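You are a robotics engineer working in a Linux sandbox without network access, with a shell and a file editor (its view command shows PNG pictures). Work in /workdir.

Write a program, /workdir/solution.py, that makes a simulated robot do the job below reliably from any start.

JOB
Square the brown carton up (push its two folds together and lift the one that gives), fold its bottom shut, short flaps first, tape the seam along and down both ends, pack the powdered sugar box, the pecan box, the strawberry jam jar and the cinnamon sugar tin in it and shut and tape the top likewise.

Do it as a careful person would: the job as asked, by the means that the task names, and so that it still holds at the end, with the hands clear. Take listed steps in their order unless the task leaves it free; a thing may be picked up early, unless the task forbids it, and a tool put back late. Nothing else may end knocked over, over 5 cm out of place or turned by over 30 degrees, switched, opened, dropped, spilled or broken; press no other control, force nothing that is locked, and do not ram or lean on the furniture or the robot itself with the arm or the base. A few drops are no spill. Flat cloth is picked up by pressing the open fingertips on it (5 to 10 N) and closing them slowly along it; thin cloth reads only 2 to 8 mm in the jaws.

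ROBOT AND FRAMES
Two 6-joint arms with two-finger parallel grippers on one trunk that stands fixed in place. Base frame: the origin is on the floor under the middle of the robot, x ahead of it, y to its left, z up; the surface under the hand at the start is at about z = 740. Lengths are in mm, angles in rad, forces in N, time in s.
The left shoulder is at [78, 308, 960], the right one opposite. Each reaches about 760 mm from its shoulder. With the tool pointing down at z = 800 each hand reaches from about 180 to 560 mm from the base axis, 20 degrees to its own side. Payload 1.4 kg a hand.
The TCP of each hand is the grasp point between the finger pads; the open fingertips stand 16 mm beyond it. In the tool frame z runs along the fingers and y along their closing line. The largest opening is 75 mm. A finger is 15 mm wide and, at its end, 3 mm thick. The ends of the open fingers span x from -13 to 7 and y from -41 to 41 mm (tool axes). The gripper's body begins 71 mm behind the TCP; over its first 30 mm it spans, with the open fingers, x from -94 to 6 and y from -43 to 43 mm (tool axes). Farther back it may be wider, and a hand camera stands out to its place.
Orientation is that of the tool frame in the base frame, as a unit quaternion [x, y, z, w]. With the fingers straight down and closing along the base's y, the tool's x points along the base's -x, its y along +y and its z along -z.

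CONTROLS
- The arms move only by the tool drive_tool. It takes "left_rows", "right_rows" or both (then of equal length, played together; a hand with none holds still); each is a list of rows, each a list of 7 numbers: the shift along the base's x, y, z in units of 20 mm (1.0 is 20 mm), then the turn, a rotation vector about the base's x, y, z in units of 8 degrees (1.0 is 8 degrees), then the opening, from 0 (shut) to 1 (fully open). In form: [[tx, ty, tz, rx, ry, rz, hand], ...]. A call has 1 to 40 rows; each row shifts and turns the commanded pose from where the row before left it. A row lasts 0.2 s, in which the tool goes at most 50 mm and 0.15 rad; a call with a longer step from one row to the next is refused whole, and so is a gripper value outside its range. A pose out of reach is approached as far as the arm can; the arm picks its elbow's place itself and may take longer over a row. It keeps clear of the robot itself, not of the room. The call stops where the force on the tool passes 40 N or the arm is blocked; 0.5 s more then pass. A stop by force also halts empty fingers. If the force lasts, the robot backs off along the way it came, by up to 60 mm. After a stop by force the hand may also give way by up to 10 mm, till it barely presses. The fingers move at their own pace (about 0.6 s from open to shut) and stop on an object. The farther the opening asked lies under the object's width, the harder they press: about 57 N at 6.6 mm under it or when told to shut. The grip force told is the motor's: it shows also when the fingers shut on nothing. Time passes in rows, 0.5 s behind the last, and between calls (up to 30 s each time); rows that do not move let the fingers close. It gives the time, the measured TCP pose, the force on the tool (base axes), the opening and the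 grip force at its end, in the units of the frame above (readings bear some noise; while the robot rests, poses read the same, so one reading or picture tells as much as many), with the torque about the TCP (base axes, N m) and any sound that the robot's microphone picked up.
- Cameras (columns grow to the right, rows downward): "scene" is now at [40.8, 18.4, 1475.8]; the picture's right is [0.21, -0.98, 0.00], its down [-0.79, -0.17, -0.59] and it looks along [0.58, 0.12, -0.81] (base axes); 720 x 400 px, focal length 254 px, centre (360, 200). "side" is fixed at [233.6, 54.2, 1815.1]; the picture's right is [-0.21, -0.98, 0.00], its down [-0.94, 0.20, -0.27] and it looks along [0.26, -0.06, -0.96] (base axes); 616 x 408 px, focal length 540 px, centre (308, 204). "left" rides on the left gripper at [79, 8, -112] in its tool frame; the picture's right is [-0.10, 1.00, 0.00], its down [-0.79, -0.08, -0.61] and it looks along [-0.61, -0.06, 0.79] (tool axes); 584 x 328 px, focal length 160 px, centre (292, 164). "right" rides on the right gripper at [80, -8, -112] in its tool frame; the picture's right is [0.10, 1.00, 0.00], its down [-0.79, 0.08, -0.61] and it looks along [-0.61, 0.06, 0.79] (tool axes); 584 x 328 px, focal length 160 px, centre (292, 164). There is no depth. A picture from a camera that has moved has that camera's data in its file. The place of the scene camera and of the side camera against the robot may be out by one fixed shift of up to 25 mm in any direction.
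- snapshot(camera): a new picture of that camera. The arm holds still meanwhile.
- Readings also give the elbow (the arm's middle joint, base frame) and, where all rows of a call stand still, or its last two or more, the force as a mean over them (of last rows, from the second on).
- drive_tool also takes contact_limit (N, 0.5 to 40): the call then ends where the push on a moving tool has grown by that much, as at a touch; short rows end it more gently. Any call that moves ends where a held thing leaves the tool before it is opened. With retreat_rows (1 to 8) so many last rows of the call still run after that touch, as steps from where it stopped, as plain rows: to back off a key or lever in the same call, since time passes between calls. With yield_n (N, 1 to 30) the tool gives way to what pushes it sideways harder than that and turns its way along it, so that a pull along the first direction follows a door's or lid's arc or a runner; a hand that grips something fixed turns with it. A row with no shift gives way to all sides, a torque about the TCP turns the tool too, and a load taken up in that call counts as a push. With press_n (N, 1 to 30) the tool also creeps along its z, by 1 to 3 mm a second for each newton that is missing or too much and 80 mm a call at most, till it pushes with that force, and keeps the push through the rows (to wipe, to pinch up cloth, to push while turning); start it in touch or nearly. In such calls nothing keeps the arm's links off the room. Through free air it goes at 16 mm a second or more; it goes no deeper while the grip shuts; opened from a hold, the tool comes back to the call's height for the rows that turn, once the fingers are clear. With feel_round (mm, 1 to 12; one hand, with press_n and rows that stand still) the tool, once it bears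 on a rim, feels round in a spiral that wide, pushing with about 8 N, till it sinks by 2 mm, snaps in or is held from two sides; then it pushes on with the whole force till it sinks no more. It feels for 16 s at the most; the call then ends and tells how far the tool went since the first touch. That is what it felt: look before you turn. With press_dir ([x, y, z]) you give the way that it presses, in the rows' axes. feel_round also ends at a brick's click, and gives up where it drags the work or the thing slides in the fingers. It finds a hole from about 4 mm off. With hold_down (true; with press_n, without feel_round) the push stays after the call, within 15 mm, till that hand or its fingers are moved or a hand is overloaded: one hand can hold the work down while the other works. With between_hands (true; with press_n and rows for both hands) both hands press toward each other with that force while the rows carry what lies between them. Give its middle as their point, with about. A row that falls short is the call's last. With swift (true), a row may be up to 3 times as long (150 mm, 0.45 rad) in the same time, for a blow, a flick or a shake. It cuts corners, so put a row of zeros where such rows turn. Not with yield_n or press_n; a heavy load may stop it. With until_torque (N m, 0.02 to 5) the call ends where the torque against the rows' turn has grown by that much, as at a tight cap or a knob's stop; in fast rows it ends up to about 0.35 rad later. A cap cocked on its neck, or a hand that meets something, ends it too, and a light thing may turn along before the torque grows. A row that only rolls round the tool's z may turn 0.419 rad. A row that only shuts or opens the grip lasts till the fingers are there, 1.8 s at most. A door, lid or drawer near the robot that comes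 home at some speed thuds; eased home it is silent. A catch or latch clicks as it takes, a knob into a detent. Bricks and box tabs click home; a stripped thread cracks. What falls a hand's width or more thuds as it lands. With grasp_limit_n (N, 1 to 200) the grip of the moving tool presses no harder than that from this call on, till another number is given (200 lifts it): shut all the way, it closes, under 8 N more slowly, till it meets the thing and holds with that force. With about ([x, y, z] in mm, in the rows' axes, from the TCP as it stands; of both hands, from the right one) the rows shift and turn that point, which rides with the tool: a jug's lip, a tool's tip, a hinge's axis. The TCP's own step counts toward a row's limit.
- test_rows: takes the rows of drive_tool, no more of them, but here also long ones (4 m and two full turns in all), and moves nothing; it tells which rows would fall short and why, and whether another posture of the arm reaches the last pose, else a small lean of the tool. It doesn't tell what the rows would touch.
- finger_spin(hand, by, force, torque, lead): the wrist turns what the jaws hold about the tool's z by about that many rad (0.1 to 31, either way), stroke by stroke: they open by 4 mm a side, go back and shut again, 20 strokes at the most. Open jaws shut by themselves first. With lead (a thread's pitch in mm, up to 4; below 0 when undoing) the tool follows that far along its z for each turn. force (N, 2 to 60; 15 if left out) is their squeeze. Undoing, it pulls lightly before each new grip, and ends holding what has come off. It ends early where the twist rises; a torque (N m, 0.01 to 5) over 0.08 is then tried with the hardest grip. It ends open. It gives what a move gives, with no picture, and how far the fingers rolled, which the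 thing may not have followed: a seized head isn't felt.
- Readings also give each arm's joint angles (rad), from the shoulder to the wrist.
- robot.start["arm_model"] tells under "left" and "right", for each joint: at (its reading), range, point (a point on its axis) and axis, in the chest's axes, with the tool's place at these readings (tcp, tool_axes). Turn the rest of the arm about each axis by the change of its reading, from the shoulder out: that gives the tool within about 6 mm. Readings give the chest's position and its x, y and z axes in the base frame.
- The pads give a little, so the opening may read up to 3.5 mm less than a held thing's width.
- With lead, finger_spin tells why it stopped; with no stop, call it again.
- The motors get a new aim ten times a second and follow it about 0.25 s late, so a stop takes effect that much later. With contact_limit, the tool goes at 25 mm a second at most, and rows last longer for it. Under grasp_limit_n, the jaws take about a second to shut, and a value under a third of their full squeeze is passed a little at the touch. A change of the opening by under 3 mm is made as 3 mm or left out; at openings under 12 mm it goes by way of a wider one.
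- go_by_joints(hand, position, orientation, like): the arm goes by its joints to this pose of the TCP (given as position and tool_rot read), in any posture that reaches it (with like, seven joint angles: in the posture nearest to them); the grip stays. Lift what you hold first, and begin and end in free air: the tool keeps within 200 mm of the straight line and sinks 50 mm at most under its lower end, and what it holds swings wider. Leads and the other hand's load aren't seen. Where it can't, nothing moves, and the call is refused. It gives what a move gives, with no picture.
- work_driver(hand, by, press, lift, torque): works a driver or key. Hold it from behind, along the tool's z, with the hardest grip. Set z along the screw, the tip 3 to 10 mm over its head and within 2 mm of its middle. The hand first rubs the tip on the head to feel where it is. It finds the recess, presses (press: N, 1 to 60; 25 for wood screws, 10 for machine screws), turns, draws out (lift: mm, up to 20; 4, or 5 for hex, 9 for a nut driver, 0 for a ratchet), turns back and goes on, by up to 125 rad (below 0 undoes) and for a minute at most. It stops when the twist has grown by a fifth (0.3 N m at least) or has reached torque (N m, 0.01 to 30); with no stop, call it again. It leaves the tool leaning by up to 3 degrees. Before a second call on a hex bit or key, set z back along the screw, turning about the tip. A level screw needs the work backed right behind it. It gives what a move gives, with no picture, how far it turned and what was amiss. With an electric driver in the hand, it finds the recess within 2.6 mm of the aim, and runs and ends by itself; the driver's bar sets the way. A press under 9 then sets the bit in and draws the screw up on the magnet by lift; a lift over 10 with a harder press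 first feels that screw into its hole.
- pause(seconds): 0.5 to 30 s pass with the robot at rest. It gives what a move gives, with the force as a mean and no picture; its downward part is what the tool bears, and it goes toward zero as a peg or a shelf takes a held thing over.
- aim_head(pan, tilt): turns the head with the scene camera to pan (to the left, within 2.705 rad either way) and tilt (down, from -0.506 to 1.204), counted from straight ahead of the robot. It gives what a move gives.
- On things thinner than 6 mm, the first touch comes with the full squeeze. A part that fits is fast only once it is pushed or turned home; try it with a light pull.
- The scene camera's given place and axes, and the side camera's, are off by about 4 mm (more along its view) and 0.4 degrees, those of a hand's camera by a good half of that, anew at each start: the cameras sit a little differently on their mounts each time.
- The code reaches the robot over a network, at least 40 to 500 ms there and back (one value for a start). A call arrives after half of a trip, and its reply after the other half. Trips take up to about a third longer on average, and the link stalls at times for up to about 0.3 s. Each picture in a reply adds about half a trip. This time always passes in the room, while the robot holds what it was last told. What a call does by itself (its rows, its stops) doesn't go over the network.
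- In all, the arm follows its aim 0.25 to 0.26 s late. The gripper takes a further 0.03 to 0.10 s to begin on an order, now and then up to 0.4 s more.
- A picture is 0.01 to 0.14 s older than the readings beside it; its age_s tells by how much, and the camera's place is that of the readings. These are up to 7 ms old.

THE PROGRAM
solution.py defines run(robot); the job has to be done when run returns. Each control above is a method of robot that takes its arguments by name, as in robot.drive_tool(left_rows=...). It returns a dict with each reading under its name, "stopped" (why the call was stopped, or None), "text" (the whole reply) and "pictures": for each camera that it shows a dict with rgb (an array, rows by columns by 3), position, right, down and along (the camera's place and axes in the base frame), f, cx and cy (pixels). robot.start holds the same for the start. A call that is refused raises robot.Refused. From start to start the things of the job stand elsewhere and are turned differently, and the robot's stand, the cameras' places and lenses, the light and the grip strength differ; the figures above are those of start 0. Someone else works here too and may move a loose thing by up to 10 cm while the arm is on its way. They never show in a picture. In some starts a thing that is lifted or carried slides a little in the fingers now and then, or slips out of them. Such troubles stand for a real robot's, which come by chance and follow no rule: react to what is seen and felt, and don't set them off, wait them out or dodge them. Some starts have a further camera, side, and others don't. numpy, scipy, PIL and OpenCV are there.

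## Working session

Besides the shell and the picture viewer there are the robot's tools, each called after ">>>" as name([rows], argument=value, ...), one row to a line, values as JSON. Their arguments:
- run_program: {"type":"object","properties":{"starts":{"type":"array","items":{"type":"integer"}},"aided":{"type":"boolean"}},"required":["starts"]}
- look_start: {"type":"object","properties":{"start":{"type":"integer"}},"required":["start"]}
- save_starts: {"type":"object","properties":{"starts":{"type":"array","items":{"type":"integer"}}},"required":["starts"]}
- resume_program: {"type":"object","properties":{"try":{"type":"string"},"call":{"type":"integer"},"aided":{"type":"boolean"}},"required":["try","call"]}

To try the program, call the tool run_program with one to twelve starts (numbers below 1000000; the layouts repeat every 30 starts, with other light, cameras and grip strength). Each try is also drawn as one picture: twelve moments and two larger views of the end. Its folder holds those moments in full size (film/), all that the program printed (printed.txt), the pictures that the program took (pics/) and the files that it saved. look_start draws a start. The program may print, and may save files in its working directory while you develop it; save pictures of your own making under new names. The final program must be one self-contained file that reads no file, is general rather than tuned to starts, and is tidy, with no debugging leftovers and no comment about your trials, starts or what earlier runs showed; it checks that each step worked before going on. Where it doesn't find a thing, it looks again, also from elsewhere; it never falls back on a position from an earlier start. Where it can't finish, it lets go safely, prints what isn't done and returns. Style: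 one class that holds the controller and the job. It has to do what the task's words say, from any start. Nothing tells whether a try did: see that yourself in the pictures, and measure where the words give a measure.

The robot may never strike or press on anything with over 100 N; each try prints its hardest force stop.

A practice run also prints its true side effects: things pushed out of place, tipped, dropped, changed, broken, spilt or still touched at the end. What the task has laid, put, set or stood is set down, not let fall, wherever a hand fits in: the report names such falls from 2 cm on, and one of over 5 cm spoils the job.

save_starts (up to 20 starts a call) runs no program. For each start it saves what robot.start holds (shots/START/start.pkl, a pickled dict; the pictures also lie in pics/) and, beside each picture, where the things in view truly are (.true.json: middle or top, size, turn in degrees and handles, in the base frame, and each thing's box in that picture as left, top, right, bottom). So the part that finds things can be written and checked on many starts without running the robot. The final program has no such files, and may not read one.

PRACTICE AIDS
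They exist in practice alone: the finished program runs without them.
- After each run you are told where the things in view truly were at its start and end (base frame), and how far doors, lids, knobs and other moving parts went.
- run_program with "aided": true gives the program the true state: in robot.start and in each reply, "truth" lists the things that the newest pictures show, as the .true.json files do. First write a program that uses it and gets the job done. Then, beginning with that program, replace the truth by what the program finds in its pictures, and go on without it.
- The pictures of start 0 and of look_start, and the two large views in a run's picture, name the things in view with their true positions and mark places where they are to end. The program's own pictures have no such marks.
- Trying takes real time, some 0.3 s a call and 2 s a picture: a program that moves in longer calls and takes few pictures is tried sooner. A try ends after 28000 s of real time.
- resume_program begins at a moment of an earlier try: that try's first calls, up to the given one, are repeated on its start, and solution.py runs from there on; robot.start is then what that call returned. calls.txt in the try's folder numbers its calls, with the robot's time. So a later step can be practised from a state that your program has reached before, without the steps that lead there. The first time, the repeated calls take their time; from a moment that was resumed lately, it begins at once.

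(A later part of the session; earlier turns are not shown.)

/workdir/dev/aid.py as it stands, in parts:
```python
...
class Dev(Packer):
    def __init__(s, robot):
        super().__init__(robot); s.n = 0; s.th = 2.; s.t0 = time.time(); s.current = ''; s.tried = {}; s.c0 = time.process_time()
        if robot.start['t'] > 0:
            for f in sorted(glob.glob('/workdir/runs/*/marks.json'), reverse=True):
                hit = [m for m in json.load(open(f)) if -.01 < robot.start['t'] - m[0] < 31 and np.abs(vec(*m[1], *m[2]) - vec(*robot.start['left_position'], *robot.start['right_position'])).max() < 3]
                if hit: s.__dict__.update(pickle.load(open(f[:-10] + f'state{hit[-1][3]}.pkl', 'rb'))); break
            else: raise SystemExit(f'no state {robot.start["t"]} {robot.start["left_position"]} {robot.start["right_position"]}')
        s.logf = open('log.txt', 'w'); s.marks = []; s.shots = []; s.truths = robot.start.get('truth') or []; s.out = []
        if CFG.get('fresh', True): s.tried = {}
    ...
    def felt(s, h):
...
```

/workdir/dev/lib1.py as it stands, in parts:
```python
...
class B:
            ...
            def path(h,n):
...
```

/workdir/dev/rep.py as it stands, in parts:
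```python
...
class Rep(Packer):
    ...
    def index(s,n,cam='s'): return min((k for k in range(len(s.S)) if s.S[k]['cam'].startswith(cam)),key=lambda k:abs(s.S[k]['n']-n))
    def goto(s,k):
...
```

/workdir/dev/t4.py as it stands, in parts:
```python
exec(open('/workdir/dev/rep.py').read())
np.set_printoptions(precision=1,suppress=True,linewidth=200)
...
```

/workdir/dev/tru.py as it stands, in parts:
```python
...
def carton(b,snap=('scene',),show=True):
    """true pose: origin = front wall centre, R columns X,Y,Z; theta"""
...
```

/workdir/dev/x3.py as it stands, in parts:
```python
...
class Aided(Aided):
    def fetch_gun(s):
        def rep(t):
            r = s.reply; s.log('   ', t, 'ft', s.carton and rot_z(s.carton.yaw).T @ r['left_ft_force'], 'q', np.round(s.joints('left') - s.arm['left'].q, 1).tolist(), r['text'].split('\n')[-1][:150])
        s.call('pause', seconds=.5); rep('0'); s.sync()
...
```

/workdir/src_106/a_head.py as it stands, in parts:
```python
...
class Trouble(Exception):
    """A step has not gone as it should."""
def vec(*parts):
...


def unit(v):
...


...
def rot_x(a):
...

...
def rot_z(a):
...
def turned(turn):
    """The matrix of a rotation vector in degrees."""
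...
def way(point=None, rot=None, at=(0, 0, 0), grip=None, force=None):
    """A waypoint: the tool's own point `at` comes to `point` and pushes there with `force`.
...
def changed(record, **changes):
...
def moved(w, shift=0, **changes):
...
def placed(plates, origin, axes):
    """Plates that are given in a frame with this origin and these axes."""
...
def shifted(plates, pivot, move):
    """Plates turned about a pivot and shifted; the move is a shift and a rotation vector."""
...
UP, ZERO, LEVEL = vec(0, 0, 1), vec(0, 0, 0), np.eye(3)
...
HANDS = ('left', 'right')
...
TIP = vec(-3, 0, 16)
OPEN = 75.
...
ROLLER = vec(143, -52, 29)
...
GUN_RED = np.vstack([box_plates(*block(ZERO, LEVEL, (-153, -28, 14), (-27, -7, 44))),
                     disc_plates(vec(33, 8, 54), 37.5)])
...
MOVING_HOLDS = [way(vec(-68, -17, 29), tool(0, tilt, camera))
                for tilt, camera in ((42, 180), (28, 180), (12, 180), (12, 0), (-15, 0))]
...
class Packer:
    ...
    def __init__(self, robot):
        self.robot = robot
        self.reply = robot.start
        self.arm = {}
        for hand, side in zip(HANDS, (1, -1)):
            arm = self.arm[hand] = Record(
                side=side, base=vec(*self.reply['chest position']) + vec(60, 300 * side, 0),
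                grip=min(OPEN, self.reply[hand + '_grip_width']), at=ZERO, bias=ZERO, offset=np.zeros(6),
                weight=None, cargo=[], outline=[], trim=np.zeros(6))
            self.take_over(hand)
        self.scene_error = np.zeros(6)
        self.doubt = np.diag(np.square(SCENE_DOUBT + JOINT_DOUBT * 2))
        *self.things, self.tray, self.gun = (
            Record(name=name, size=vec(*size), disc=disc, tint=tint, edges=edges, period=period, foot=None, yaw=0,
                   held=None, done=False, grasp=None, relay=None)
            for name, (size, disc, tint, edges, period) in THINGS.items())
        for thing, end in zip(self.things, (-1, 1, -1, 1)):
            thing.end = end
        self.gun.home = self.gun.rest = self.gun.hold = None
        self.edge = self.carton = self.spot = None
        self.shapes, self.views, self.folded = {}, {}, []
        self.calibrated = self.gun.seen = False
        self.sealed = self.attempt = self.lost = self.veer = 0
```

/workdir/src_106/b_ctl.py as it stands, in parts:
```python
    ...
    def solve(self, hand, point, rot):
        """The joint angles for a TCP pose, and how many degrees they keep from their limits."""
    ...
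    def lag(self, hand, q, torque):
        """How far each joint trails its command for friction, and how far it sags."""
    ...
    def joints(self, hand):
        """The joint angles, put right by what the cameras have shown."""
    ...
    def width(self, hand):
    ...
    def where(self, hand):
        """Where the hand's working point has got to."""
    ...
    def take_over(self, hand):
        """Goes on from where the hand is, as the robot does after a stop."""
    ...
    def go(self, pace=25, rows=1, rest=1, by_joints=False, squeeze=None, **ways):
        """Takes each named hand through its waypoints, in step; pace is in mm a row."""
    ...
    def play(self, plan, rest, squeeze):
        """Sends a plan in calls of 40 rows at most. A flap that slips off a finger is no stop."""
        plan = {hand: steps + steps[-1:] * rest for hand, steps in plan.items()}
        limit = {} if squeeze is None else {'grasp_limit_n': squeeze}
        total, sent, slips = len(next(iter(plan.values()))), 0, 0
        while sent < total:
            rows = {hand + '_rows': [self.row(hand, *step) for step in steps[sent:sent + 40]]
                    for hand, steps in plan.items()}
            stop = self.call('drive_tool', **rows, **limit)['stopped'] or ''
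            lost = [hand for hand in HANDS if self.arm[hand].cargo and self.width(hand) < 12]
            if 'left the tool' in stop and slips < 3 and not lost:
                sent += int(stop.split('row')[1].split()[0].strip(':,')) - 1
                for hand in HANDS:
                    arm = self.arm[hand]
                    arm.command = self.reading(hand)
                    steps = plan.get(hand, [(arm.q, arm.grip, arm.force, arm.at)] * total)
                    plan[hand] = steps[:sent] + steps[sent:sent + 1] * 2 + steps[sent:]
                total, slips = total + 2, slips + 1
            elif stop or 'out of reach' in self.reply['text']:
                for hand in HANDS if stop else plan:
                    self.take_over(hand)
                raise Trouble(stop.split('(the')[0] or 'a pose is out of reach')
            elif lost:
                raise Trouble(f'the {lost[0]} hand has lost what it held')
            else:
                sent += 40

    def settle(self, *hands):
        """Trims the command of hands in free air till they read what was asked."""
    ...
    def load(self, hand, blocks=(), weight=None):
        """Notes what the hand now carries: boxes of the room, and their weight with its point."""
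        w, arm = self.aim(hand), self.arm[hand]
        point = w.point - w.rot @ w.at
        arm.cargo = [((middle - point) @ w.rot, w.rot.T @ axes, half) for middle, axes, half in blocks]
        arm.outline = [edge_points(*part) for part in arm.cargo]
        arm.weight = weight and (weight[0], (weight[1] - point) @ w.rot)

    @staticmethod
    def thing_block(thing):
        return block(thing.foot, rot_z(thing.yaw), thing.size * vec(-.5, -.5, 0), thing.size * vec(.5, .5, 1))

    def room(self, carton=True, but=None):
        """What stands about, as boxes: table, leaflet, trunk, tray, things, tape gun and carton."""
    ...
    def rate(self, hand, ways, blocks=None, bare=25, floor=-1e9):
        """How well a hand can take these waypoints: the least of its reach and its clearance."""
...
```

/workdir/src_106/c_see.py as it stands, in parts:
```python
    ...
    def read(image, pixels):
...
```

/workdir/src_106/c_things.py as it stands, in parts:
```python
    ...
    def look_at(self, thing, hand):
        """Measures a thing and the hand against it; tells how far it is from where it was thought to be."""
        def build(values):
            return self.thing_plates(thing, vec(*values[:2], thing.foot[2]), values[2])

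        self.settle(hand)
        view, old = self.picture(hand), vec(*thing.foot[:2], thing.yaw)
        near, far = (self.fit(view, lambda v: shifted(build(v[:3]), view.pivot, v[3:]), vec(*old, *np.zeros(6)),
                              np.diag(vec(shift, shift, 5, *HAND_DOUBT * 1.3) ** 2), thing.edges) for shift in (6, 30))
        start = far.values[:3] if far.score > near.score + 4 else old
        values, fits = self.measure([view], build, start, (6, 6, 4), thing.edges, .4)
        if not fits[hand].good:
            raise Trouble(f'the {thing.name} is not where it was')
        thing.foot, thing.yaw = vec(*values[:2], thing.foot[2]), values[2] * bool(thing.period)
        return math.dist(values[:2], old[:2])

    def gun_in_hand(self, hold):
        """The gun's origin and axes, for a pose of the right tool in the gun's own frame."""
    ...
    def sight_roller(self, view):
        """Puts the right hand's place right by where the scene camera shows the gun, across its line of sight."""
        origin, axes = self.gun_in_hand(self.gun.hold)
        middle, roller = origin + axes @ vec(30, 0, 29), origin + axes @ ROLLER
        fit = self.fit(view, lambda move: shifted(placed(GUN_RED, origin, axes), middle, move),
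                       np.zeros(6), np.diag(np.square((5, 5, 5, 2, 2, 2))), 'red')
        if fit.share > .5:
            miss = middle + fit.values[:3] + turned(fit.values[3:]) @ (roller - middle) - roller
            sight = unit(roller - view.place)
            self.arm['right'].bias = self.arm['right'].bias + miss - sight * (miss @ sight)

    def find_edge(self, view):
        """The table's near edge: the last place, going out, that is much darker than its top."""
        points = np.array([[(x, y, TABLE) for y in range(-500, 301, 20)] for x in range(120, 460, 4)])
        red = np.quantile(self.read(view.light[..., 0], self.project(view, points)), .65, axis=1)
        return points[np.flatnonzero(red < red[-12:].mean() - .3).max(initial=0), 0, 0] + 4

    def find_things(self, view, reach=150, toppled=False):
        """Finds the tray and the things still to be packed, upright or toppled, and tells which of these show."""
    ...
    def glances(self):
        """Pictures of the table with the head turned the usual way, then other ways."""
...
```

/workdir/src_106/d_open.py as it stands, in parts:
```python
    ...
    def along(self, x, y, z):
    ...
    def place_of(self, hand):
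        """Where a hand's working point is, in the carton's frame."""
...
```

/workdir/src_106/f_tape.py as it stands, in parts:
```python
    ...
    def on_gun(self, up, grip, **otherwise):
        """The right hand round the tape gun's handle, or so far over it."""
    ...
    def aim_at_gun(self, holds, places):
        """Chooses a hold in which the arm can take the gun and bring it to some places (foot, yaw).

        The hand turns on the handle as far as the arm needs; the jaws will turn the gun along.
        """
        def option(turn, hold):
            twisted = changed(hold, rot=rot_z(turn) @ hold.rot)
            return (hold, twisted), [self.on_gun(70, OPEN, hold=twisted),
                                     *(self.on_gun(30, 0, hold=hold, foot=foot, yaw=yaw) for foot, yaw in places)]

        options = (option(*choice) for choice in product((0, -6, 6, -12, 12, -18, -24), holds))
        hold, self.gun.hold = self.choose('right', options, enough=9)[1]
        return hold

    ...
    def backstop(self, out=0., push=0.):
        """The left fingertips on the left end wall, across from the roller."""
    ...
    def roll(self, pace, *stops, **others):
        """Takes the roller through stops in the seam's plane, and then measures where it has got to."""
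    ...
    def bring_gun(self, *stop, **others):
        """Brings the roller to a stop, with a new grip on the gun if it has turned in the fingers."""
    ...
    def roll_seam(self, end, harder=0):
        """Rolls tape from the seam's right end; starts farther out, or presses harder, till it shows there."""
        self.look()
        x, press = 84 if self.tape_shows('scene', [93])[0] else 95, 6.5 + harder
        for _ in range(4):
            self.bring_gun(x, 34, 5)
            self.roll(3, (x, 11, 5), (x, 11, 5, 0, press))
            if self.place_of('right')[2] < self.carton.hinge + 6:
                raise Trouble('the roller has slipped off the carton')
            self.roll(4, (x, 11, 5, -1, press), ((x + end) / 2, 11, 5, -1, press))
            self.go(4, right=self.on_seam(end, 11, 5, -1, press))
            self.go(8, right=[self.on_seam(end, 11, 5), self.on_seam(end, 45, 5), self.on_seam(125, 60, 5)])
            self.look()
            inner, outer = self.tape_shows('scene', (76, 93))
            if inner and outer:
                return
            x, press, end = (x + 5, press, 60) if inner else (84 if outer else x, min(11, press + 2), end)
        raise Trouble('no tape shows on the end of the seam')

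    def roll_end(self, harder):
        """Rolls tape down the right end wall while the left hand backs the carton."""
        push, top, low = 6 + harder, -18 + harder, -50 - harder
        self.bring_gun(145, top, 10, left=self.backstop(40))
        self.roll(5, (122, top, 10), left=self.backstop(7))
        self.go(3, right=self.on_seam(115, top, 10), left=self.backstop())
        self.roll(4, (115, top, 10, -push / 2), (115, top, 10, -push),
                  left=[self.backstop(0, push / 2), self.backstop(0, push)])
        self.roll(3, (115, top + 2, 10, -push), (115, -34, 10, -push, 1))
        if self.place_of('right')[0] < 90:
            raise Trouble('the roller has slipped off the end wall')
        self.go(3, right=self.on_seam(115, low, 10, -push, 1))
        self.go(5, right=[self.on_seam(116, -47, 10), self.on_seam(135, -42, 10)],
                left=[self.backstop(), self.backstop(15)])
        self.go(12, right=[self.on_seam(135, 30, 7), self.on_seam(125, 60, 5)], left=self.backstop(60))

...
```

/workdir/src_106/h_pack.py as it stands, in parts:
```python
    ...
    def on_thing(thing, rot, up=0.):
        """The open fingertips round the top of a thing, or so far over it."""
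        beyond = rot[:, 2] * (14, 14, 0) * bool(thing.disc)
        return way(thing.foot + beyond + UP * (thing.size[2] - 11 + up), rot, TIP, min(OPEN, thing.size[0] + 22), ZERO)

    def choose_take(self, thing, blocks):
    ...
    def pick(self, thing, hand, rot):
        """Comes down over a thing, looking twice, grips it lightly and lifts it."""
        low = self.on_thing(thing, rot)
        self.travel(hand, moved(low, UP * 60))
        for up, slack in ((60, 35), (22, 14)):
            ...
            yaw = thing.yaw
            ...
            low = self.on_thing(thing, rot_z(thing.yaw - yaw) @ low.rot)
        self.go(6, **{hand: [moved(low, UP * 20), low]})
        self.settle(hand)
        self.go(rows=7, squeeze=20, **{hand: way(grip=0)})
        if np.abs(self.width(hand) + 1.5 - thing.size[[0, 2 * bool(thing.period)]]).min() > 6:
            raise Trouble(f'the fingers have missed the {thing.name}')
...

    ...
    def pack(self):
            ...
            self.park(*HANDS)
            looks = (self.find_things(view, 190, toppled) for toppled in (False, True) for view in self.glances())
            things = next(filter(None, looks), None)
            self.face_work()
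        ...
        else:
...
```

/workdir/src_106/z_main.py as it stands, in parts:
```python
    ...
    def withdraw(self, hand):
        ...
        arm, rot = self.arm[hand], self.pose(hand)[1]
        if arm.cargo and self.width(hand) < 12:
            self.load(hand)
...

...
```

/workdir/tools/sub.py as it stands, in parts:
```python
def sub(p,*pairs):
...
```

```bash
cd /workdir; cat dev/rep.py; cat > /tmp/a.py <<'E'
exec(open('/workdir/dev/rep.py').read())
P=Rep('106_42')
for n in (660,665,680,685,699,703):
    P.goto(P.index(n,'l')); a=P.arm['left']
    print(n,'q',a.q.round(1).tolist(),'motors',(P.joints('left')-a.offset).round(1).tolist(),'off',a.offset.round(1).tolist())
    print('   cmd',P.solve('left',*a.command)[0].round(1).tolist(),'trim',a.trim.round(1).tolist(),'slack',a.slack.round(1).tolist(),'lag',[x.round(1).tolist() for x in P.lag('left',a.q,np.zeros(6))], P.reply['left_ft_force'])
E
python3 /tmp/a.py
```

```text
"""replay of pictures from runs >= 092: Rep(run).at(k) restores the program's state before picture k"""
import sys,glob,json,pickle,time
sys.path.insert(0,'/workdir/tools'); from pn import files
exec(''.join(open(f).read() for f in sorted(glob.glob('/workdir/src/*.py'))))
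exec(open('/workdir/dev/aid.py').read().split('class Dev')[0])
def I(v): return '(' + ','.join(str(int(round(x))) for x in v) + ')'
class Rep(Packer):
    def __init__(s,run):
        s.S,s.F=files(run)
        class R: start=s.S[0]['reply']; Refused=KeyError
        super().__init__(R); s.run=run
    def index(s,n,cam='s'): return min((k for k in range(len(s.S)) if s.S[k]['cam'].startswith(cam)),key=lambda k:abs(s.S[k]['n']-n))
    def goto(s,k):
        s.k=k; s.__dict__.update(pickle.loads(s.S[k]['state'])); [vars(t).update(edges=THINGS[t.name][3],period=THINGS[t.name][4]) for t in (*s.things,s.tray,s.gun)]; s.reply=s.S[k]['reply']; s.sh=s.S[k]; return s
    def call(s,control,**kw):
        k=next(k for k in range(s.k,len(s.S)) if s.S[k]['cam']==kw['camera']); sh=s.S[k]
        return {'pictures':{sh['cam']:{**sh['pic'],'rgb':cv2.imread(s.F[k])[...,::-1]}}}
    def true(s):
        t=true_carton(s.sh['truth'],88); return t and as_record(t,s.carton)
    def err(s,c=None):
        c=c or s.carton; r=s.true(); return vec(*(rot_z(c.yaw).T@(c.foot-r.foot))[:2],wrap(c.yaw-r.yaw,180),c.shear-r.shear)
    def draw(s,view,plates,im=None,col=(0,255,0),sc=2):
        if im is None: im=cv2.resize(np.uint8(np.clip(np.exp(view.light)-DARK,0,255))[...,::-1],None,fx=sc,fy=sc)
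        for p in s.contours(view,plates).pixels: cv2.circle(im,tuple(np.int32((p+.5)*sc)),1,col,-1)
        return im
660 q [-33.2, 61.3, 41.9, 76.8, 0.0, 27.7] motors [-32.1, 61.5, 41.8, 78.6, -3.8, 26.5] off [-1.0, 0.1, 0.1, -1.4, 3.6, 1.2]
   cmd [-31.5, 57.9, 44.5, 76.3, -4.6, 27.3] trim [0.3, -1.0, 1.8, -0.7, 0.0, 0.0] slack [1.0, -1.0, 1.0, -1.0, -1.0, 1.0] lag [[0.3, 1.9, 1.0, 1.2, 1.0, 0.9], [0.0, -0.4, -0.1, 0.0, 0.0, 0.0]] [4.6, -4.0, -1.9]
665 q [-32.9, 62.4, 49.2, 68.4, 0.0, 27.9] motors [-32.1, 62.6, 47.0, 70.7, -3.6, 26.5] off [-1.1, -0.0, 0.0, -1.2, 3.7, 1.2]
   cmd [-32.2, 59.6, 48.2, 70.8, -2.7, 25.9] trim [0.0, -0.4, 0.0, 0.0, 0.0, 0.0] slack [-1.0, -1.0, -1.0, 1.0, 1.0, -1.0] lag [[0.3, 1.9, 1.0, 1.2, 1.0, 0.9], [0.0, -0.4, -0.1, 0.0, 0.0, 0.0]] [1.0, 0.5, -2.8]
680 q [-29.7, 61.2, 42.1, 76.7, -0.0, -0.0] motors [-28.8, 61.2, 42.2, 77.9, -3.0, -1.4] off [-1.1, -0.1, -0.0, -1.1, 3.7, 1.2]
   cmd [-27.5, 64.3, 44.7, 74.4, -5.7, 0.2] trim [0.8, 1.6, 1.6, -2.2, -1.0, 0.5] slack [1.0, 1.0, 1.0, -1.0, -1.0, 1.0] lag [[0.3, 1.9, 1.0, 1.2, 1.0, 0.9], [0.0, -0.4, -0.1, 0.0, 0.0, 0.0]] [0.6, -0.8, 1.7]
685 q [-29.3, 62.3, 49.3, 68.4, 0.0, 0.4] motors [-28.3, 62.8, 48.9, 70.4, -3.4, -0.7] off [-1.1, -0.1, -0.1, -1.0, 3.7, 1.2]
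   cmd [-27.2, 66.7, 48.2, 68.1, -5.9, 0.7] trim [0.7, 2.8, -0.2, 0.0, -1.2, 0.6] slack [1.0, 1.0, -1.0, -1.0, -1.0, 1.0] lag [[0.3, 1.9, 1.0, 1.2, 1.0, 0.9], [0.0, -0.4, -0.1, 0.0, 0.0, 0.0]] [-11.4, 5.2, -0.1]
699 q [-29.8, 61.0, 42.5, 76.5, -0.0, -0.0] motors [-28.9, 61.2, 42.3, 77.6, -3.5, -1.3] off [-1.1, -0.2, -0.1, -0.9, 3.7, 1.2]
   cmd [-28.4, 64.9, 40.0, 78.8, -2.5, -2.3] trim [0.0, 2.3, -1.6, 0.2, 0.2, -0.2] slack [1.0, 1.0, -1.0, 1.0, 1.0, -1.0] lag [[0.3, 1.9, 1.0, 1.2, 1.0, 0.9], [0.0, -0.4, -0.1, 0.0, 0.0, 0.0]] [-13.5, 6.2, -1.6]
703 q [-29.2, 62.0, 49.7, 68.3, -0.0, 0.6] motors [-28.0, 62.4, 49.7, 69.0, -3.8, -0.5] off [-1.1, -0.2, -0.2, -0.8, 3.6, 1.1]
   cmd [-27.8, 66.7, 47.0, 70.3, -4.6, -1.5] trim [0.0, 3.0, -1.9, 0.0, 0.0, 0.0] slack [1.0, 1.0, -1.0, 1.0, -1.0, -1.0] lag [[0.3, 1.9, 1.0, 1.2, 1.0, 0.9], [0.0, -0.4, -0.1, 0.0, 0.0, 0.0]] [-8.9, 3.7, 0.3]
```

```bash
cd /workdir; sed -n '/def scan/,/def link/p' src/c_see.py; grep -n "self.load(" src/*.py; grep -n "cargo" src/d_open.py src/e_flaps.py src/g_flip.py src/c_see.py
```

```text
    def scan(self, view, build, tint, middle, reach, heading, period):
        """The best few (x, y, yaw) near a place where a shape's outline stands out in its tint."""
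        scale = view.f / max(60, (middle - view.place) @ view.axes[:, 2])
        radius = np.linalg.norm(self.contours(view, build(vec(*middle[:2], 0)), False).points - middle, axis=1).max()
        step = np.clip(radius / 16, 1.4 / scale, 4.5 / scale)
        turns = heading + period * np.linspace(-.5, .5, 1 + int(period * radius / step / 80), endpoint=False)
        shifts = np.array(list(product(np.arange(-reach, reach + 1, step), repeat=2))) @ np.eye(2, 3)
        image, scores = view.light @ np.float32(TINTS[tint]), []
        for yaw in turns:
            marks = self.contours(view, build(vec(*middle[:2], yaw)), False)
            rim = np.flatnonzero(marks.rim)[::1 + marks.rim.sum() // 50]
            pixels, aside = self.project(view, marks.points[rim] + shifts[:, None]), marks.normal[rim] * step * scale
            contrast = self.peek(view, image, pixels - aside) - self.peek(view, image, pixels + aside)
            scores.append((np.tanh(contrast / .1) * self.peek(view, view.free, pixels)).mean(1))
        scores, found = np.array(scores), []
        for _ in range(3):
            turn, k = np.unravel_index(scores.argmax(), scores.shape)
            found.append(Record(values=vec(*(middle + shifts[k])[:2], turns[turn]), score=scores.max()))
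            near = np.abs(wrap(turns - turns[turn], period or 360)) < 20
            scores[np.ix_(near, np.linalg.norm(shifts - shifts[k], axis=1) < 30)] = -1
        return found

    def link(self, view, count):
src/f_tape.py:44:        self.load('right', [block(gun.foot, axes, *part) for part in GUN_PARTS], (4.5, gun.foot + axes @ vec(20, -5, 25)))
src/f_tape.py:61:        self.load('right')
src/h_pack.py:89:        self.load(hand, [self.thing_block(thing)], (1.2, thing.foot))
src/h_pack.py:99:        self.load(hand)
src/h_pack.py:130:        self.load('right')
src/z_main.py:16:            self.load(hand)
src/c_see.py:4:    def picture(self, camera, cargo=True):
src/c_see.py:5:        """Takes a picture, with the camera's true pose and what the arms and their cargo hide."""
src/c_see.py:23:        for corners in (finger, finger * (1, -1, 1), np.array(body), *self.arm[camera].outline * cargo):
src/c_see.py:31:        return self.hand_blocks(hand, way(*self.pose(hand), grip=self.width(hand)), cargo=False) + [upper]
```

```bash
cd /workdir; cat > /tmp/e.py <<'E'
import sys; sys.path.insert(0,'/workdir/tools')
from sub import sub
sub('src/b_ctl.py',
 ("""            lost = [hand for hand in HANDS if self.arm[hand].cargo and self.width(hand) < 12]
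""","""            lost = [hand for hand in HANDS if self.has_lost(hand)]
"""),
 ("""            elif stop or 'out of reach' in self.reply['text']:
                for hand in HANDS if stop else plan:
                    self.take_over(hand)
                raise Trouble(stop.split('(the')[0] or 'a pose is out of reach')
""","""            elif stop:
                for hand in HANDS:
                    self.take_over(hand)
                raise Trouble(stop.split('(the')[0])
"""),
 ("""        arm.weight = weight and (weight[0], (weight[1] - point) @ w.rot)
""","""        arm.weight = weight and (weight[0], (weight[1] - point) @ w.rot)
        arm.held_width = self.width(hand)

    def has_lost(self, hand):
        \"\"\"Whether the fingers have closed in on where their cargo was.\"\"\"
        return bool(self.arm[hand].cargo) and self.width(hand) < .58 * self.arm[hand].held_width
"""))
sub('src/a_head.py',
 ("weight=None, cargo=[], outline=[], trim=np.zeros(6))","weight=None, cargo=[], outline=[], held_width=0)"),
 ("self.lost = self.veer = 0","self.lost = self.veer = self.depth = 0"))
sub('src/z_main.py',("if arm.cargo and self.width(hand) < 12:","if self.has_lost(hand):"))
sub('src/c_see.py',
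 ("""        image, scores = view.light @""","""        shifts = shifts[middle[0] + shifts[:, 0] > min(middle[0], self.edge)]
        image, scores = view.light @"""))
sub('src/c_things.py',
 ("thing.foot, thing.yaw = vec(*values[:2], thing.foot[2]), values[2] * bool(thing.period)",
  "thing.foot, thing.yaw = vec(*values[:2], thing.foot[2]), values[2] if thing.period else thing.yaw"),
 (('''        """Puts the right hand's place right by where''','''    def find_edge'''),
 '''        """Puts the right hand's place right by where the scene camera shows the gun, and by the depth felt."""
        arm = self.arm['right']
        origin, axes = self.gun_in_hand(self.gun.hold)
        middle, roller = origin + axes @ vec(30, 0, 29), origin + axes @ ROLLER
        fit = self.fit(view, lambda move: shifted(placed(GUN_RED, origin, axes), middle, move),
                       np.zeros(6), np.diag(np.square((5, 5, 5, 2, 2, 2))), 'red')
        if fit.share > .5:
            arm.bias = arm.bias + middle + fit.values[:3] + turned(fit.values[3:]) @ (roller - middle) - roller
        sight = unit(roller - view.place)
        arm.bias = arm.bias + sight * (self.depth - arm.bias @ sight)

'''))
sub('src/h_pack.py',
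 ("""        return way(thing.foot + beyond + UP * (thing.size[2] - 11 + up), rot, TIP, min(OPEN, thing.size[0] + 22), ZERO)
""","""        high = thing.size[2] - 11 - 20 * abs(rot[2, 1])
        return way(thing.foot + beyond + UP * (high + up), rot, TIP, min(OPEN, thing.size[0] + 22), ZERO)
"""),
 ("""        self.go(6, **{hand: [moved(low, UP * 20), low]})
        self.settle(hand)
""","""        self.go(6, **{hand: [moved(low, UP * 20), low]})
        if np.linalg.norm(self.where(hand) - low.point) > 5:
            self.settle(hand)
"""),
 ("""            looks = (self.find_things(view, 190, toppled) for toppled in (False, True) for view in self.glances())
""","""            looks = (self.find_things(view, reach, toppled)
                     for reach, toppled in product((190, 400), (False, True)) for view in self.glances())
"""))
sub('src/f_tape.py',
 ("""        The hand turns on the handle as far as the arm needs; the jaws will turn the gun along.
        \"\"\"
        def option(turn, hold):
            twisted = changed(hold, rot=rot_z(turn) @ hold.rot)
""","""        The hand turns and leans on the handle as far as the arm needs; the jaws will turn the gun along.
        \"\"\"
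        def option(lean, turn, hold):
            twisted = way(hold.point + UP * abs(lean) / 4, rot_z(turn) @ rot_x(lean) @ hold.rot)
"""),
 ("product((0, -6, 6, -12, 12, -18, -24), holds))","product((0, -14, -26), (0, -6, 6, -12, 12, -18, -24), holds))"),
 ("""            if self.place_of('right')[2] < self.carton.hinge + 6:
""","""            if self.place_of('right')[2] < self.carton.hinge:
"""),
 ("""        push, top, low = 6 + harder, -18 + harder, -50 - harder
        self.bring_gun(145, top, 10, left=self.backstop(40))
        self.roll(5, (122, top, 10), left=self.backstop(7))
""","""        push, top, low = 6 + harder, -18 + harder / 2, -50 - harder
        self.bring_gun(145, top, 10, left=self.backstop(40))
        self.roll(5, (122, top, 10), left=self.backstop(7))
        top -= np.clip(self.place_of('right')[2] - self.carton.hinge - top - 9, 0, 6)
"""),
 ("""        self.roll(3, (115, top + 2, 10, -push), (115, -34, 10, -push, 1))
""","""        self.feel_depth(115)
        self.roll(3, (115, top + 2, 10, -push), (115, -34, 10, -push, 1))
"""),
 ("""    def roll_end(self, harder):
""","""    def feel_depth(self, x):
        \"\"\"Learns how far off the scene camera's depth is from the roller's touch on the end wall, which is at x.\"\"\"
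        miss = self.place_of('right')[0] - x
        if abs(miss) < 15:
            self.depth = np.clip(self.depth - 1.1 * miss, -14, 14)
            self.sight_roller(self.views['scene'])

    def roll_end(self, harder):
"""))
sub('dev/aid.py',("""        s.logf = open('log.txt', 'w');""","""        for h, a in s.arm.items(): vars(a).setdefault('held_width', s.width(h))
        s.logf = open('log.txt', 'w');"""))
E
python3 /tmp/e.py; cat tools/mk2.sh; cat > /tmp/b.py <<'E'
exec(open('/workdir/dev/rep.py').read())
P=Rep('106_37'); P.goto(P.index(363,'r'))
g=P.gun; g.foot=vec(528,-665,740); g.yaw=54
for lean in (0,-14,-26,14,26):
    print(lean,[round(max(P.rate('right',[P.on_gun(u,OPEN,hold=way(h.point+UP*abs(lean)/4,rot_z(t)@rot_x(lean)@h.rot)) for u in (0,70)]) for t in (0,-12,-24,12))) for h in MOVING_HOLDS])
print(g.rest)
E
python3 /tmp/b.py
```

```text
#!/bin/bash
# mk2.sh [python statement for CFG] [extra files]
cd /workdir; cfg="$1"; shift; cat src/*.py dev/aid.py "$@" > solution.py; echo "CFG.update($cfg)" >> solution.py; python3 -m pyflakes solution.py 2>/dev/null | grep -v "imported but\|redefinition"; python3 -c "import ast;ast.parse(open('solution.py').read())"
0 [-50, -58, -70, -55, -66]
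-14 [-9, -15, -27, -15, -25]
-26 [28, 25, 19, 25, 20]
14 [-90, -100, -112, -95, -108]
26 [-124, -134, -146, -129, -141]
(array([ 525., -595.,  740.]), 23.767387635299947)
```

```bash
cd /workdir; tail -1 runs/106_start31/printed.txt | cut -c1-700; tail -1 runs/106_start75/printed.txt | cut -c1-600; tools/mk2.sh "bad=3,stop='turn the carton over'"
```

```text
fith@0 meha@6 lata@25 sqca@44 stca@97 fosh@118 fosh@132 folo@145 tabo@239 tabo@281 tabo@399 tuca@419 path@442 path@460 path@482 path@503! fica@522 path@523 path@551! fica@569 path@570 path@595 path@620! fica@639 path@640! fica@659 path@660! fica@678 path@679! fica@696 path@697! end@709 real 887s cpu 110 | c 409,-213,58 yaw -59 th 88 
fith@0 meha@6 lata@22 sqca@38 stca@75 fosh@109 fosh@126 folo@140 tabo@232 tabo@276 tabo@368 tuca@372 path@393 path@413 path@442 path@467 path@494 path@515 path@547 path@567! fica@588 path@589 fosh@622 fosh@645 folo@662! fica@683 fosh@684 fosh@701 folo@717! fica@737 fosh@738 fosh@753 folo@788! fica@827 fosh@828 fosh@843 folo@859! fica@879 puta@880 end@906 real 1040s cpu 96 | c 428,-237,58 yaw -59 th 90 bT=5 lT=52 rT=74
```

>>> resume_program(try="106_start37", call=358, aided=true)

```text
start 37: the program ran to its end; ended at 898 s after 81 calls; force stops 0; side effects: none; picture: runs/107_start37/film.png
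truly, at the start (base frame, mm): brown carton middle [530.0, -87.0, 742.0], turned -92.0 degrees; powdered sugar box middle [538.0, 199.0, 762.0], turned 151.0 degrees; brown carton inside top [481.0, -85.0, 813.0], turned -92.0 degrees; pecan box middle [454.0, 245.0, 760.0], turned 151.0 degrees; strawberry jam jar middle [491.0, 113.0, 766.0], turned 151.0 degrees; cinnamon sugar tin middle [407.0, 159.0, 764.0], turned 151.0 degrees; brown carton front bottom flap middle [439.0, -83.0, 742.0], turned to 0.0 degrees (shut 90.0, open 0.0); brown carton left bottom flap middle [444.0, -53.0, 748.0], turned to 0.0 degrees (shut 90.0, open 0.0); brown carton back bottom flap middle [433.0, -223.0, 751.0], turned to 0.0 degrees (shut 90.0, open 0.0); yellow napkin middle [536.0, 599.0, 764.0], its own corners [[503.0, 629.0, 741.0], [524.0, 481.0, 745.0], [565.0, 625.0, 799.0], [544.0, 723.0, 729.0]], 22% lying open; brown carton left wall middle [531.0, -57.0, 748.0], turned to 2.0 degrees (shut 90.0, open 0.0); brown carton back wall middle [524.0, -226.0, 751.0], turned to 178.0 degrees (shut 90.0, open 0.0); toppings tray middle [473.0, 180.0, 746.0], turned 151.0 degrees
truly, at the end (base frame, mm): brown carton middle [500.0, -191.0, 866.0], turned 118.0 degrees; powdered sugar box middle [538.0, 199.0, 762.0], turned 151.0 degrees; brown carton inside top [437.0, -225.0, 916.0], turned 118.0 degrees; pecan box middle [454.0, 245.0, 760.0], turned 151.0 degrees; strawberry jam jar middle [491.0, 113.0, 766.0], turned 151.0 degrees; cinnamon sugar tin middle [407.0, 159.0, 764.0], turned 151.0 degrees; brown carton left wall middle [484.0, -314.0, 866.0], turned to 88.9 degrees (shut 90.0, open 0.0); brown carton left bottom flap middle [468.0, -282.0, 918.0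], turned to 89.7 degrees (shut 90.0, open 0.0); brown carton left top flap middle [484.0, -314.0, 779.0], turned to 0.0 degrees (shut 90.0, open 0.0); brown carton front bottom flap middle [469.0, -208.0, 922.0], turned to 90.0 degrees (shut 90.0, open 0.0); brown carton back bottom flap middle [404.0, -240.0, 922.0], turned to 89.8 degrees (shut 90.0, open 0.0); brown carton back wall middle [372.0, -257.0, 866.0], turned to 91.1 degrees (shut 90.0, open 0.0); brown carton front top flap middle [500.0, -191.0, 775.0], turned to 0.1 degrees (shut 90.0, open 0.0); red tape gun middle [524.0, -599.0, 769.0], turned 23.0 degrees; brown carton back top flap middle [373.0, -257.0, 775.0], turned to 0.5 degrees (shut 90.0, open 0.0); brown carton right bottom flap middle [404.0, -166.0, 918.0], turned to 89.7 degrees (shut 90.0, open 0.0)
truly, parts that move: brown carton front bottom flap turns from 90 (shut) to 0 (open) degrees: 0 at the start, -3.6 to 90.3 on the way, 90 at the end; brown carton left bottom flap turns from 90 (shut) to 0 (open) degrees: 0 at the start, 0 to 154.4 on the way, 89.7 at the end; brown carton back bottom flap turns from 90 (shut) to 0 (open) degrees: 0 at the start, -2.3 to 90.4 on the way, 89.8 at the end; brown carton left wall turns from 90 (shut) to 0 (open) degrees: 2 at the start, 2 to 135 on the way, 88.9 at the end; brown carton back wall turns from 90 (shut) to 0 (open) degrees: 178 at the start, 45 to 178 on the way, 91.1 at the end; brown carton back top flap turns from 90 (shut) to 0 (open) degrees: 0 at the start, -0.2 to 2 on the way, 0.5 at the end; brown carton front top flap turns from 90 (shut) to 0 (open) degrees: 0 at the start, -0.4 to 1.7 on the way, 0.1 at the end; brown carton left top flap turns from 90 (shut) to 0 (open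) degrees: 0 at the start, 0 to 0 on the way, 0 at the end
fita@358 lata@360 tabo@381 tabo@435 end@439 real 114s cpu 8 | c 436,-224,126 yaw -62 th 89
```

```bash
cd /workdir; grep -v "bring_to_spot\|let_go" runs/107_start37/log.txt | cut -c1-170 | sed -n 1,62p
```

```text
== find the tape gun 0 (call 358)
  #360 find r tape  True 
== lay the tape gun ready 0 (call 360)
  #365 look_at tape  r68/71 d(2,0,-1) (2,-2,0)
#366 take_gun:8 r(474,-174,75) e(-1,-1,0) F(1,0,-1) w75 | c 430,-217,126 yaw -62 th 89 
  #368 look_at tape  r64/84 d(2,-1,0) (1,-2,0)
#369 take_gun:11 r(480,-173,39) e(1,1,4) F(2,1,-3) w75 | c 430,-217,126 yaw -62 th 89 
#370 take_gun:14 r(487,-171,51) e(8,2,15) F(3,1,-5) w22 | c 430,-217,126 yaw -62 th 89 
#371 take_gun:21 r(390,-197,-133) e(-6,-2,4) F(0,1,-5) w22 R(353,11,-119) | c 430,-218,126 yaw -62 th 89 
#372 set_gun:5 r(388,-163,-142) e(2,-1,5) F(0,1,-2) w22 R(433,43,-130) | c 430,-218,126 yaw -62 th 89 
#376 set_gun:7 r(388,-161,-146) e(0,1,12) F(1,0,-2) w22 R(433,46,-138) | c 430,-218,126 yaw -62 th 89 
#377 set_gun:10 r(388,-161,39) e(1,1,10) F(1,0,-2) w22 | c 430,-218,126 yaw -62 th 89 
#378 set_gun:11 r(388,-162,39) e(0,0,10) F(1,1,-2) w75 | c 430,-218,126 yaw -62 th 89 
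#379 set_gun:12 r(377,-165,141) e(2,1,2) F(1,1,-3) w75 | c 430,-218,126 yaw -62 th 89 
  #381 look s58 err(2,-1,0,-1) 
== tape the bottom 0 (call 381)
  #384 look s58 r72 r(200,58,163)d(1,3,0) err(2,-2,0,-1) 
   tape scene {} ########....
   tape scene {'end': -1} ###
   tape right {'end': 1} ...
  #388 look_at tape  r81/75 d(3,-1,-5) (3,-1,0)
#389 take_gun:8 r(382,-143,69) e(-1,-1,0) F(0,0,-1) w75 | c 430,-218,126 yaw -62 th 89 
  #390 look_at tape  r80/66 d(0,0,1) (3,0,0)
#391 take_gun:11 r(387,-140,32) e(0,1,3) F(1,0,-1) w75 | c 430,-218,126 yaw -62 th 89 
#392 take_gun:14 r(389,-140,32) e(2,1,3) F(0,0,-1) w22 | c 430,-218,126 yaw -62 th 89 
#393 take_gun:21 r(376,-142,-19) e(3,3,6) F(0,0,-1) w22 R(411,43,-25) | c 430,-218,126 yaw -62 th 89 
  #395 hold (-4,-3,1) (1,-6,-2)
  #402 look s58 l72 r(146,2,-15)d(2,1,2) l(-146,-2,156)d(-1,-1,0) R(141,2,-11) err(2,-1,0,-1) 
#403 roll_end:4 l(-112,2,157) e(-1,2,1) F(2,0,-2) w0 r(122,-1,-18) e(0,-1,0) F(0,0,-1) w22 R(115,1,-13) | c 430,-218,126 yaw -62 th 89 
  #404 look s56 r(123,0,-17)d(1,1,1) R(114,-1,-12) err(1,-1,0,-1) 
#405 roll_end:6 l(-109,2,153) e(-5,2,-4) F(3,0,-2) w0 r(124,1,-17) e(9,1,1) F(-1,1,-1) w22 R(113,-1,-13) | c 432,-220,126 yaw -62 th 89 
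#406 roll_end:7 l(-106,2,156) e(-2,2,-1) F(9,0,-2) w0 r(116,-1,-18) e(1,-1,0) F(-6,1,-1) w22 R(115,-1,-14) | c 432,-220,126 yaw -62 th 89   >>heard: rip
  #407 look s55 r(116,-2,-15)d(3,-1,2) R(115,-1,-14) err(2,-2,0,0) 
#408 roll_end:10 r(119,-1,-34) e(4,-3,0) F(-6,2,-3) w22 R(114,-1,-35) | c 433,-221,126 yaw -62 th 89   >>heard: rip
  #409 look s56 r(117,-2,-35)d(-1,0,-1) R(114,-1,-35) err(1,-1,0,0) 
#410 roll_end:13 r(117,-1,-51) e(3,-4,-1) F(-7,2,-3) w22 R(115,2,-49) | c 434,-222,127 yaw -62 th 89   >>heard: rip
#411 roll_end:14 l(-119,0,156) e(0,0,-1) F(1,0,0) w0 r(135,3,-39) e(0,0,3) F(0,1,-1) w22 R(120,6,-36) | c 436,-224,126 yaw -62 th 89 
#412 roll_end:16 l(-164,-1,157) e(0,-1,1) F(1,0,-1) w0 r(126,4,64) e(1,1,4) F(0,1,-3) w22 R(115,3,64) | c 436,-224,126 yaw -62 th 89   >>heard: snap
  #413 look s58 R(115,3,64) err(2,-2,0,-1) 
   tape scene {} .
  #414 hold (-4,-2,-1) (0,-6,-2)
  #418 look s59 r(92,1,31)d(-3,0,-2) R(87,0,34) err(2,-2,0,-1) 
#420 roll_seam:6 r(95,-5,4) e(0,-9,-7) F(0,1,-6) w22 R(90,-3,9) | c 436,-224,126 yaw -62 th 89   >>heard: rip
  #421 look s58 r(95,-4,5)d(0,2,0) R(90,-3,9) err(2,-2,0,-1) 
#422 roll_seam:9 r(30,-3,6) e(-9,-9,-5) F(-1,2,-8) w22 R(25,-3,10) | c 436,-224,126 yaw -62 th 89   >>heard: rip, rip
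  #423 look s57 r(30,-1,7)d(0,2,1) R(25,-3,10) err(2,-2,0,-1) 
#424 roll_seam:10 r(-23,-1,8) e(-8,-9,-3) F(-1,2,-9) w22 R(-27,-3,10) | c 436,-224,126 yaw -62 th 89   >>heard: rip, rip
#425 roll_seam:11 r(126,5,63) e(1,1,3) F(0,2,-3) w22 R(120,3,67) | c 436,-224,126 yaw -62 th 89   >>heard: snap
  #426 look s59 R(120,3,67) err(3,-2,0,-1) 
   tape scene {} ##
#428 set_gun:5 r(387,-150,-143) e(5,-2,5) F(0,1,-1) w22 R(435,37,-145) | c 436,-224,126 yaw -62 th 89 
#432 set_gun:7 r(389,-147,-150) e(7,1,8) F(1,1,-1) w22 R(438,38,-151) | c 436,-224,126 yaw -62 th 89 
#433 set_gun:10 r(387,-148,35) e(5,0,7) F(0,0,0) w22 | c 436,-224,126 yaw -62 th 89 
#434 set_gun:11 r(384,-149,32) e(2,-1,4) F(0,0,0) w75 | c 436,-224,126 yaw -62 th 89 
#435 set_gun:12 r(374,-152,141) e(3,0,3) F(0,0,0) w75 | c 436,-224,126 yaw -62 th 89 
== tape the bottom 1 (call 435)
  #439 look s59 r70 r(201,57,162)d(1,3,-1) err(3,-2,0,-1) 
   tape scene {} ############
   tape scene {'end': -1} ###
   tape right {'end': 1} ###
```

>>> resume_program(try="106_start40", call=282, aided=true)

```text
start 40: the program ran to its end; ended at 834 s after 146 calls; force stops 0; side effects: none; picture: runs/108_start40/film.png
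truly, at the start (base frame, mm): powdered sugar box middle [366.0, 246.0, 762.0], turned -118.0 degrees; brown carton inside top [404.0, -132.0, 813.0], turned -108.0 degrees; pecan box middle [321.0, 162.0, 760.0], turned -118.0 degrees; strawberry jam jar middle [453.0, 200.0, 766.0], turned -118.0 degrees; cinnamon sugar tin middle [407.0, 115.0, 764.0], turned -118.0 degrees; brown carton front bottom flap middle [364.0, -119.0, 742.0], turned to 0.0 degrees (shut 90.0, open 0.0); brown carton left bottom flap middle [377.0, -91.0, 748.0], turned to 0.0 degrees (shut 90.0, open 0.0); brown carton back bottom flap middle [321.0, -252.0, 751.0], turned to 0.0 degrees (shut 90.0, open 0.0); toppings tray middle [386.0, 181.0, 746.0], turned -118.0 degrees; brown carton left wall middle [460.0, -119.0, 748.0], turned to 2.0 degrees (shut 90.0, open 0.0); brown carton back wall middle [408.0, -280.0, 751.0], turned to 178.0 degrees (shut 90.0, open 0.0); brown carton left top flap middle [544.0, -146.0, 748.0], turned to 0.0 degrees (shut 90.0, open 0.0); brown carton front top flap middle [538.0, -176.0, 742.0], turned to 0.0 degrees (shut 90.0, open 0.0); brown carton back top flap middle [494.0, -309.0, 751.0], turned to 0.0 degrees (shut 90.0, open 0.0); carton leaflet middle [708.0, -105.0, 873.0], turned -98.0 degrees
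truly, at the end (base frame, mm): brown carton middle [493.0, -188.0, 866.0], turned 118.0 degrees; powdered sugar box middle [366.0, 246.0, 762.0], turned -118.0 degrees; brown carton inside top [429.0, -221.0, 916.0], turned 118.0 degrees; pecan box middle [321.0, 162.0, 760.0], turned -118.0 degrees; strawberry jam jar middle [453.0, 200.0, 766.0], turned -118.0 degrees; cinnamon sugar tin middle [407.0, 115.0, 764.0], turned -118.0 degrees; brown carton left wall middle [478.0, -314.0, 866.0], turned to 92.5 degrees (shut 90.0, open 0.0); brown carton left bottom flap middle [460.0, -283.0, 918.0], turned to 89.7 degrees (shut 90.0, open 0.0); brown carton left top flap middle [478.0, -314.0, 779.0], turned to 0.0 degrees (shut 90.0, open 0.0); brown carton front bottom flap middle [461.0, -204.0, 922.0], turned to 89.9 degrees (shut 90.0, open 0.0); brown carton back bottom flap middle [400.0, -243.0, 922.0], turned to 89.6 degrees (shut 90.0, open 0.0); brown carton back wall middle [369.0, -260.0, 866.0], turned to 87.5 degrees (shut 90.0, open 0.0); brown carton front top flap middle [493.0, -188.0, 775.0], turned to 0.1 degrees (shut 90.0, open 0.0); brown carton back top flap middle [369.0, -260.0, 775.0], turned to 1.5 degrees (shut 90.0, open 0.0); red tape gun middle [446.0, -603.0, 769.0], turned 17.0 degrees; brown carton right bottom flap middle [401.0, -165.0, 918.0], turned to 89.7 degrees (shut 90.0, open 0.0)
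truly, parts that move: brown carton front bottom flap turns from 90 (shut) to 0 (open) degrees: 0 at the start, -1.5 to 90.4 on the way, 89.9 at the end; brown carton left bottom flap turns from 90 (shut) to 0 (open) degrees: 0 at the start, -0.1 to 158 on the way, 89.7 at the end; brown carton back bottom flap turns from 90 (shut) to 0 (open) degrees: 0 at the start, -1.7 to 90.4 on the way, 89.6 at the end; brown carton left wall turns from 90 (shut) to 0 (open) degrees: 2 at the start, 2 to 135 on the way, 92.5 at the end; brown carton back wall turns from 90 (shut) to 0 (open) degrees: 178 at the start, 45 to 178 on the way, 87.5 at the end; brown carton left top flap turns from 90 (shut) to 0 (open) degrees: 0 at the start, 0 to 0 on the way, 0 at the end; brown carton front top flap turns from 90 (shut) to 0 (open) degrees: 0 at the start, -1.2 to 1.9 on the way, 0.1 at the end; brown carton back top flap turns from 90 (shut) to 0 (open) degrees: 0 at the start, -0.6 to 2.8 on the way, 1.5 at the end
Trouble with "tape the bottom": the carton is not where it was
tabo@282! fica@334 tabo@335 tabo@407 end@428 real 212s cpu 38 | c 431,-224,126 yaw -62 th 92
```

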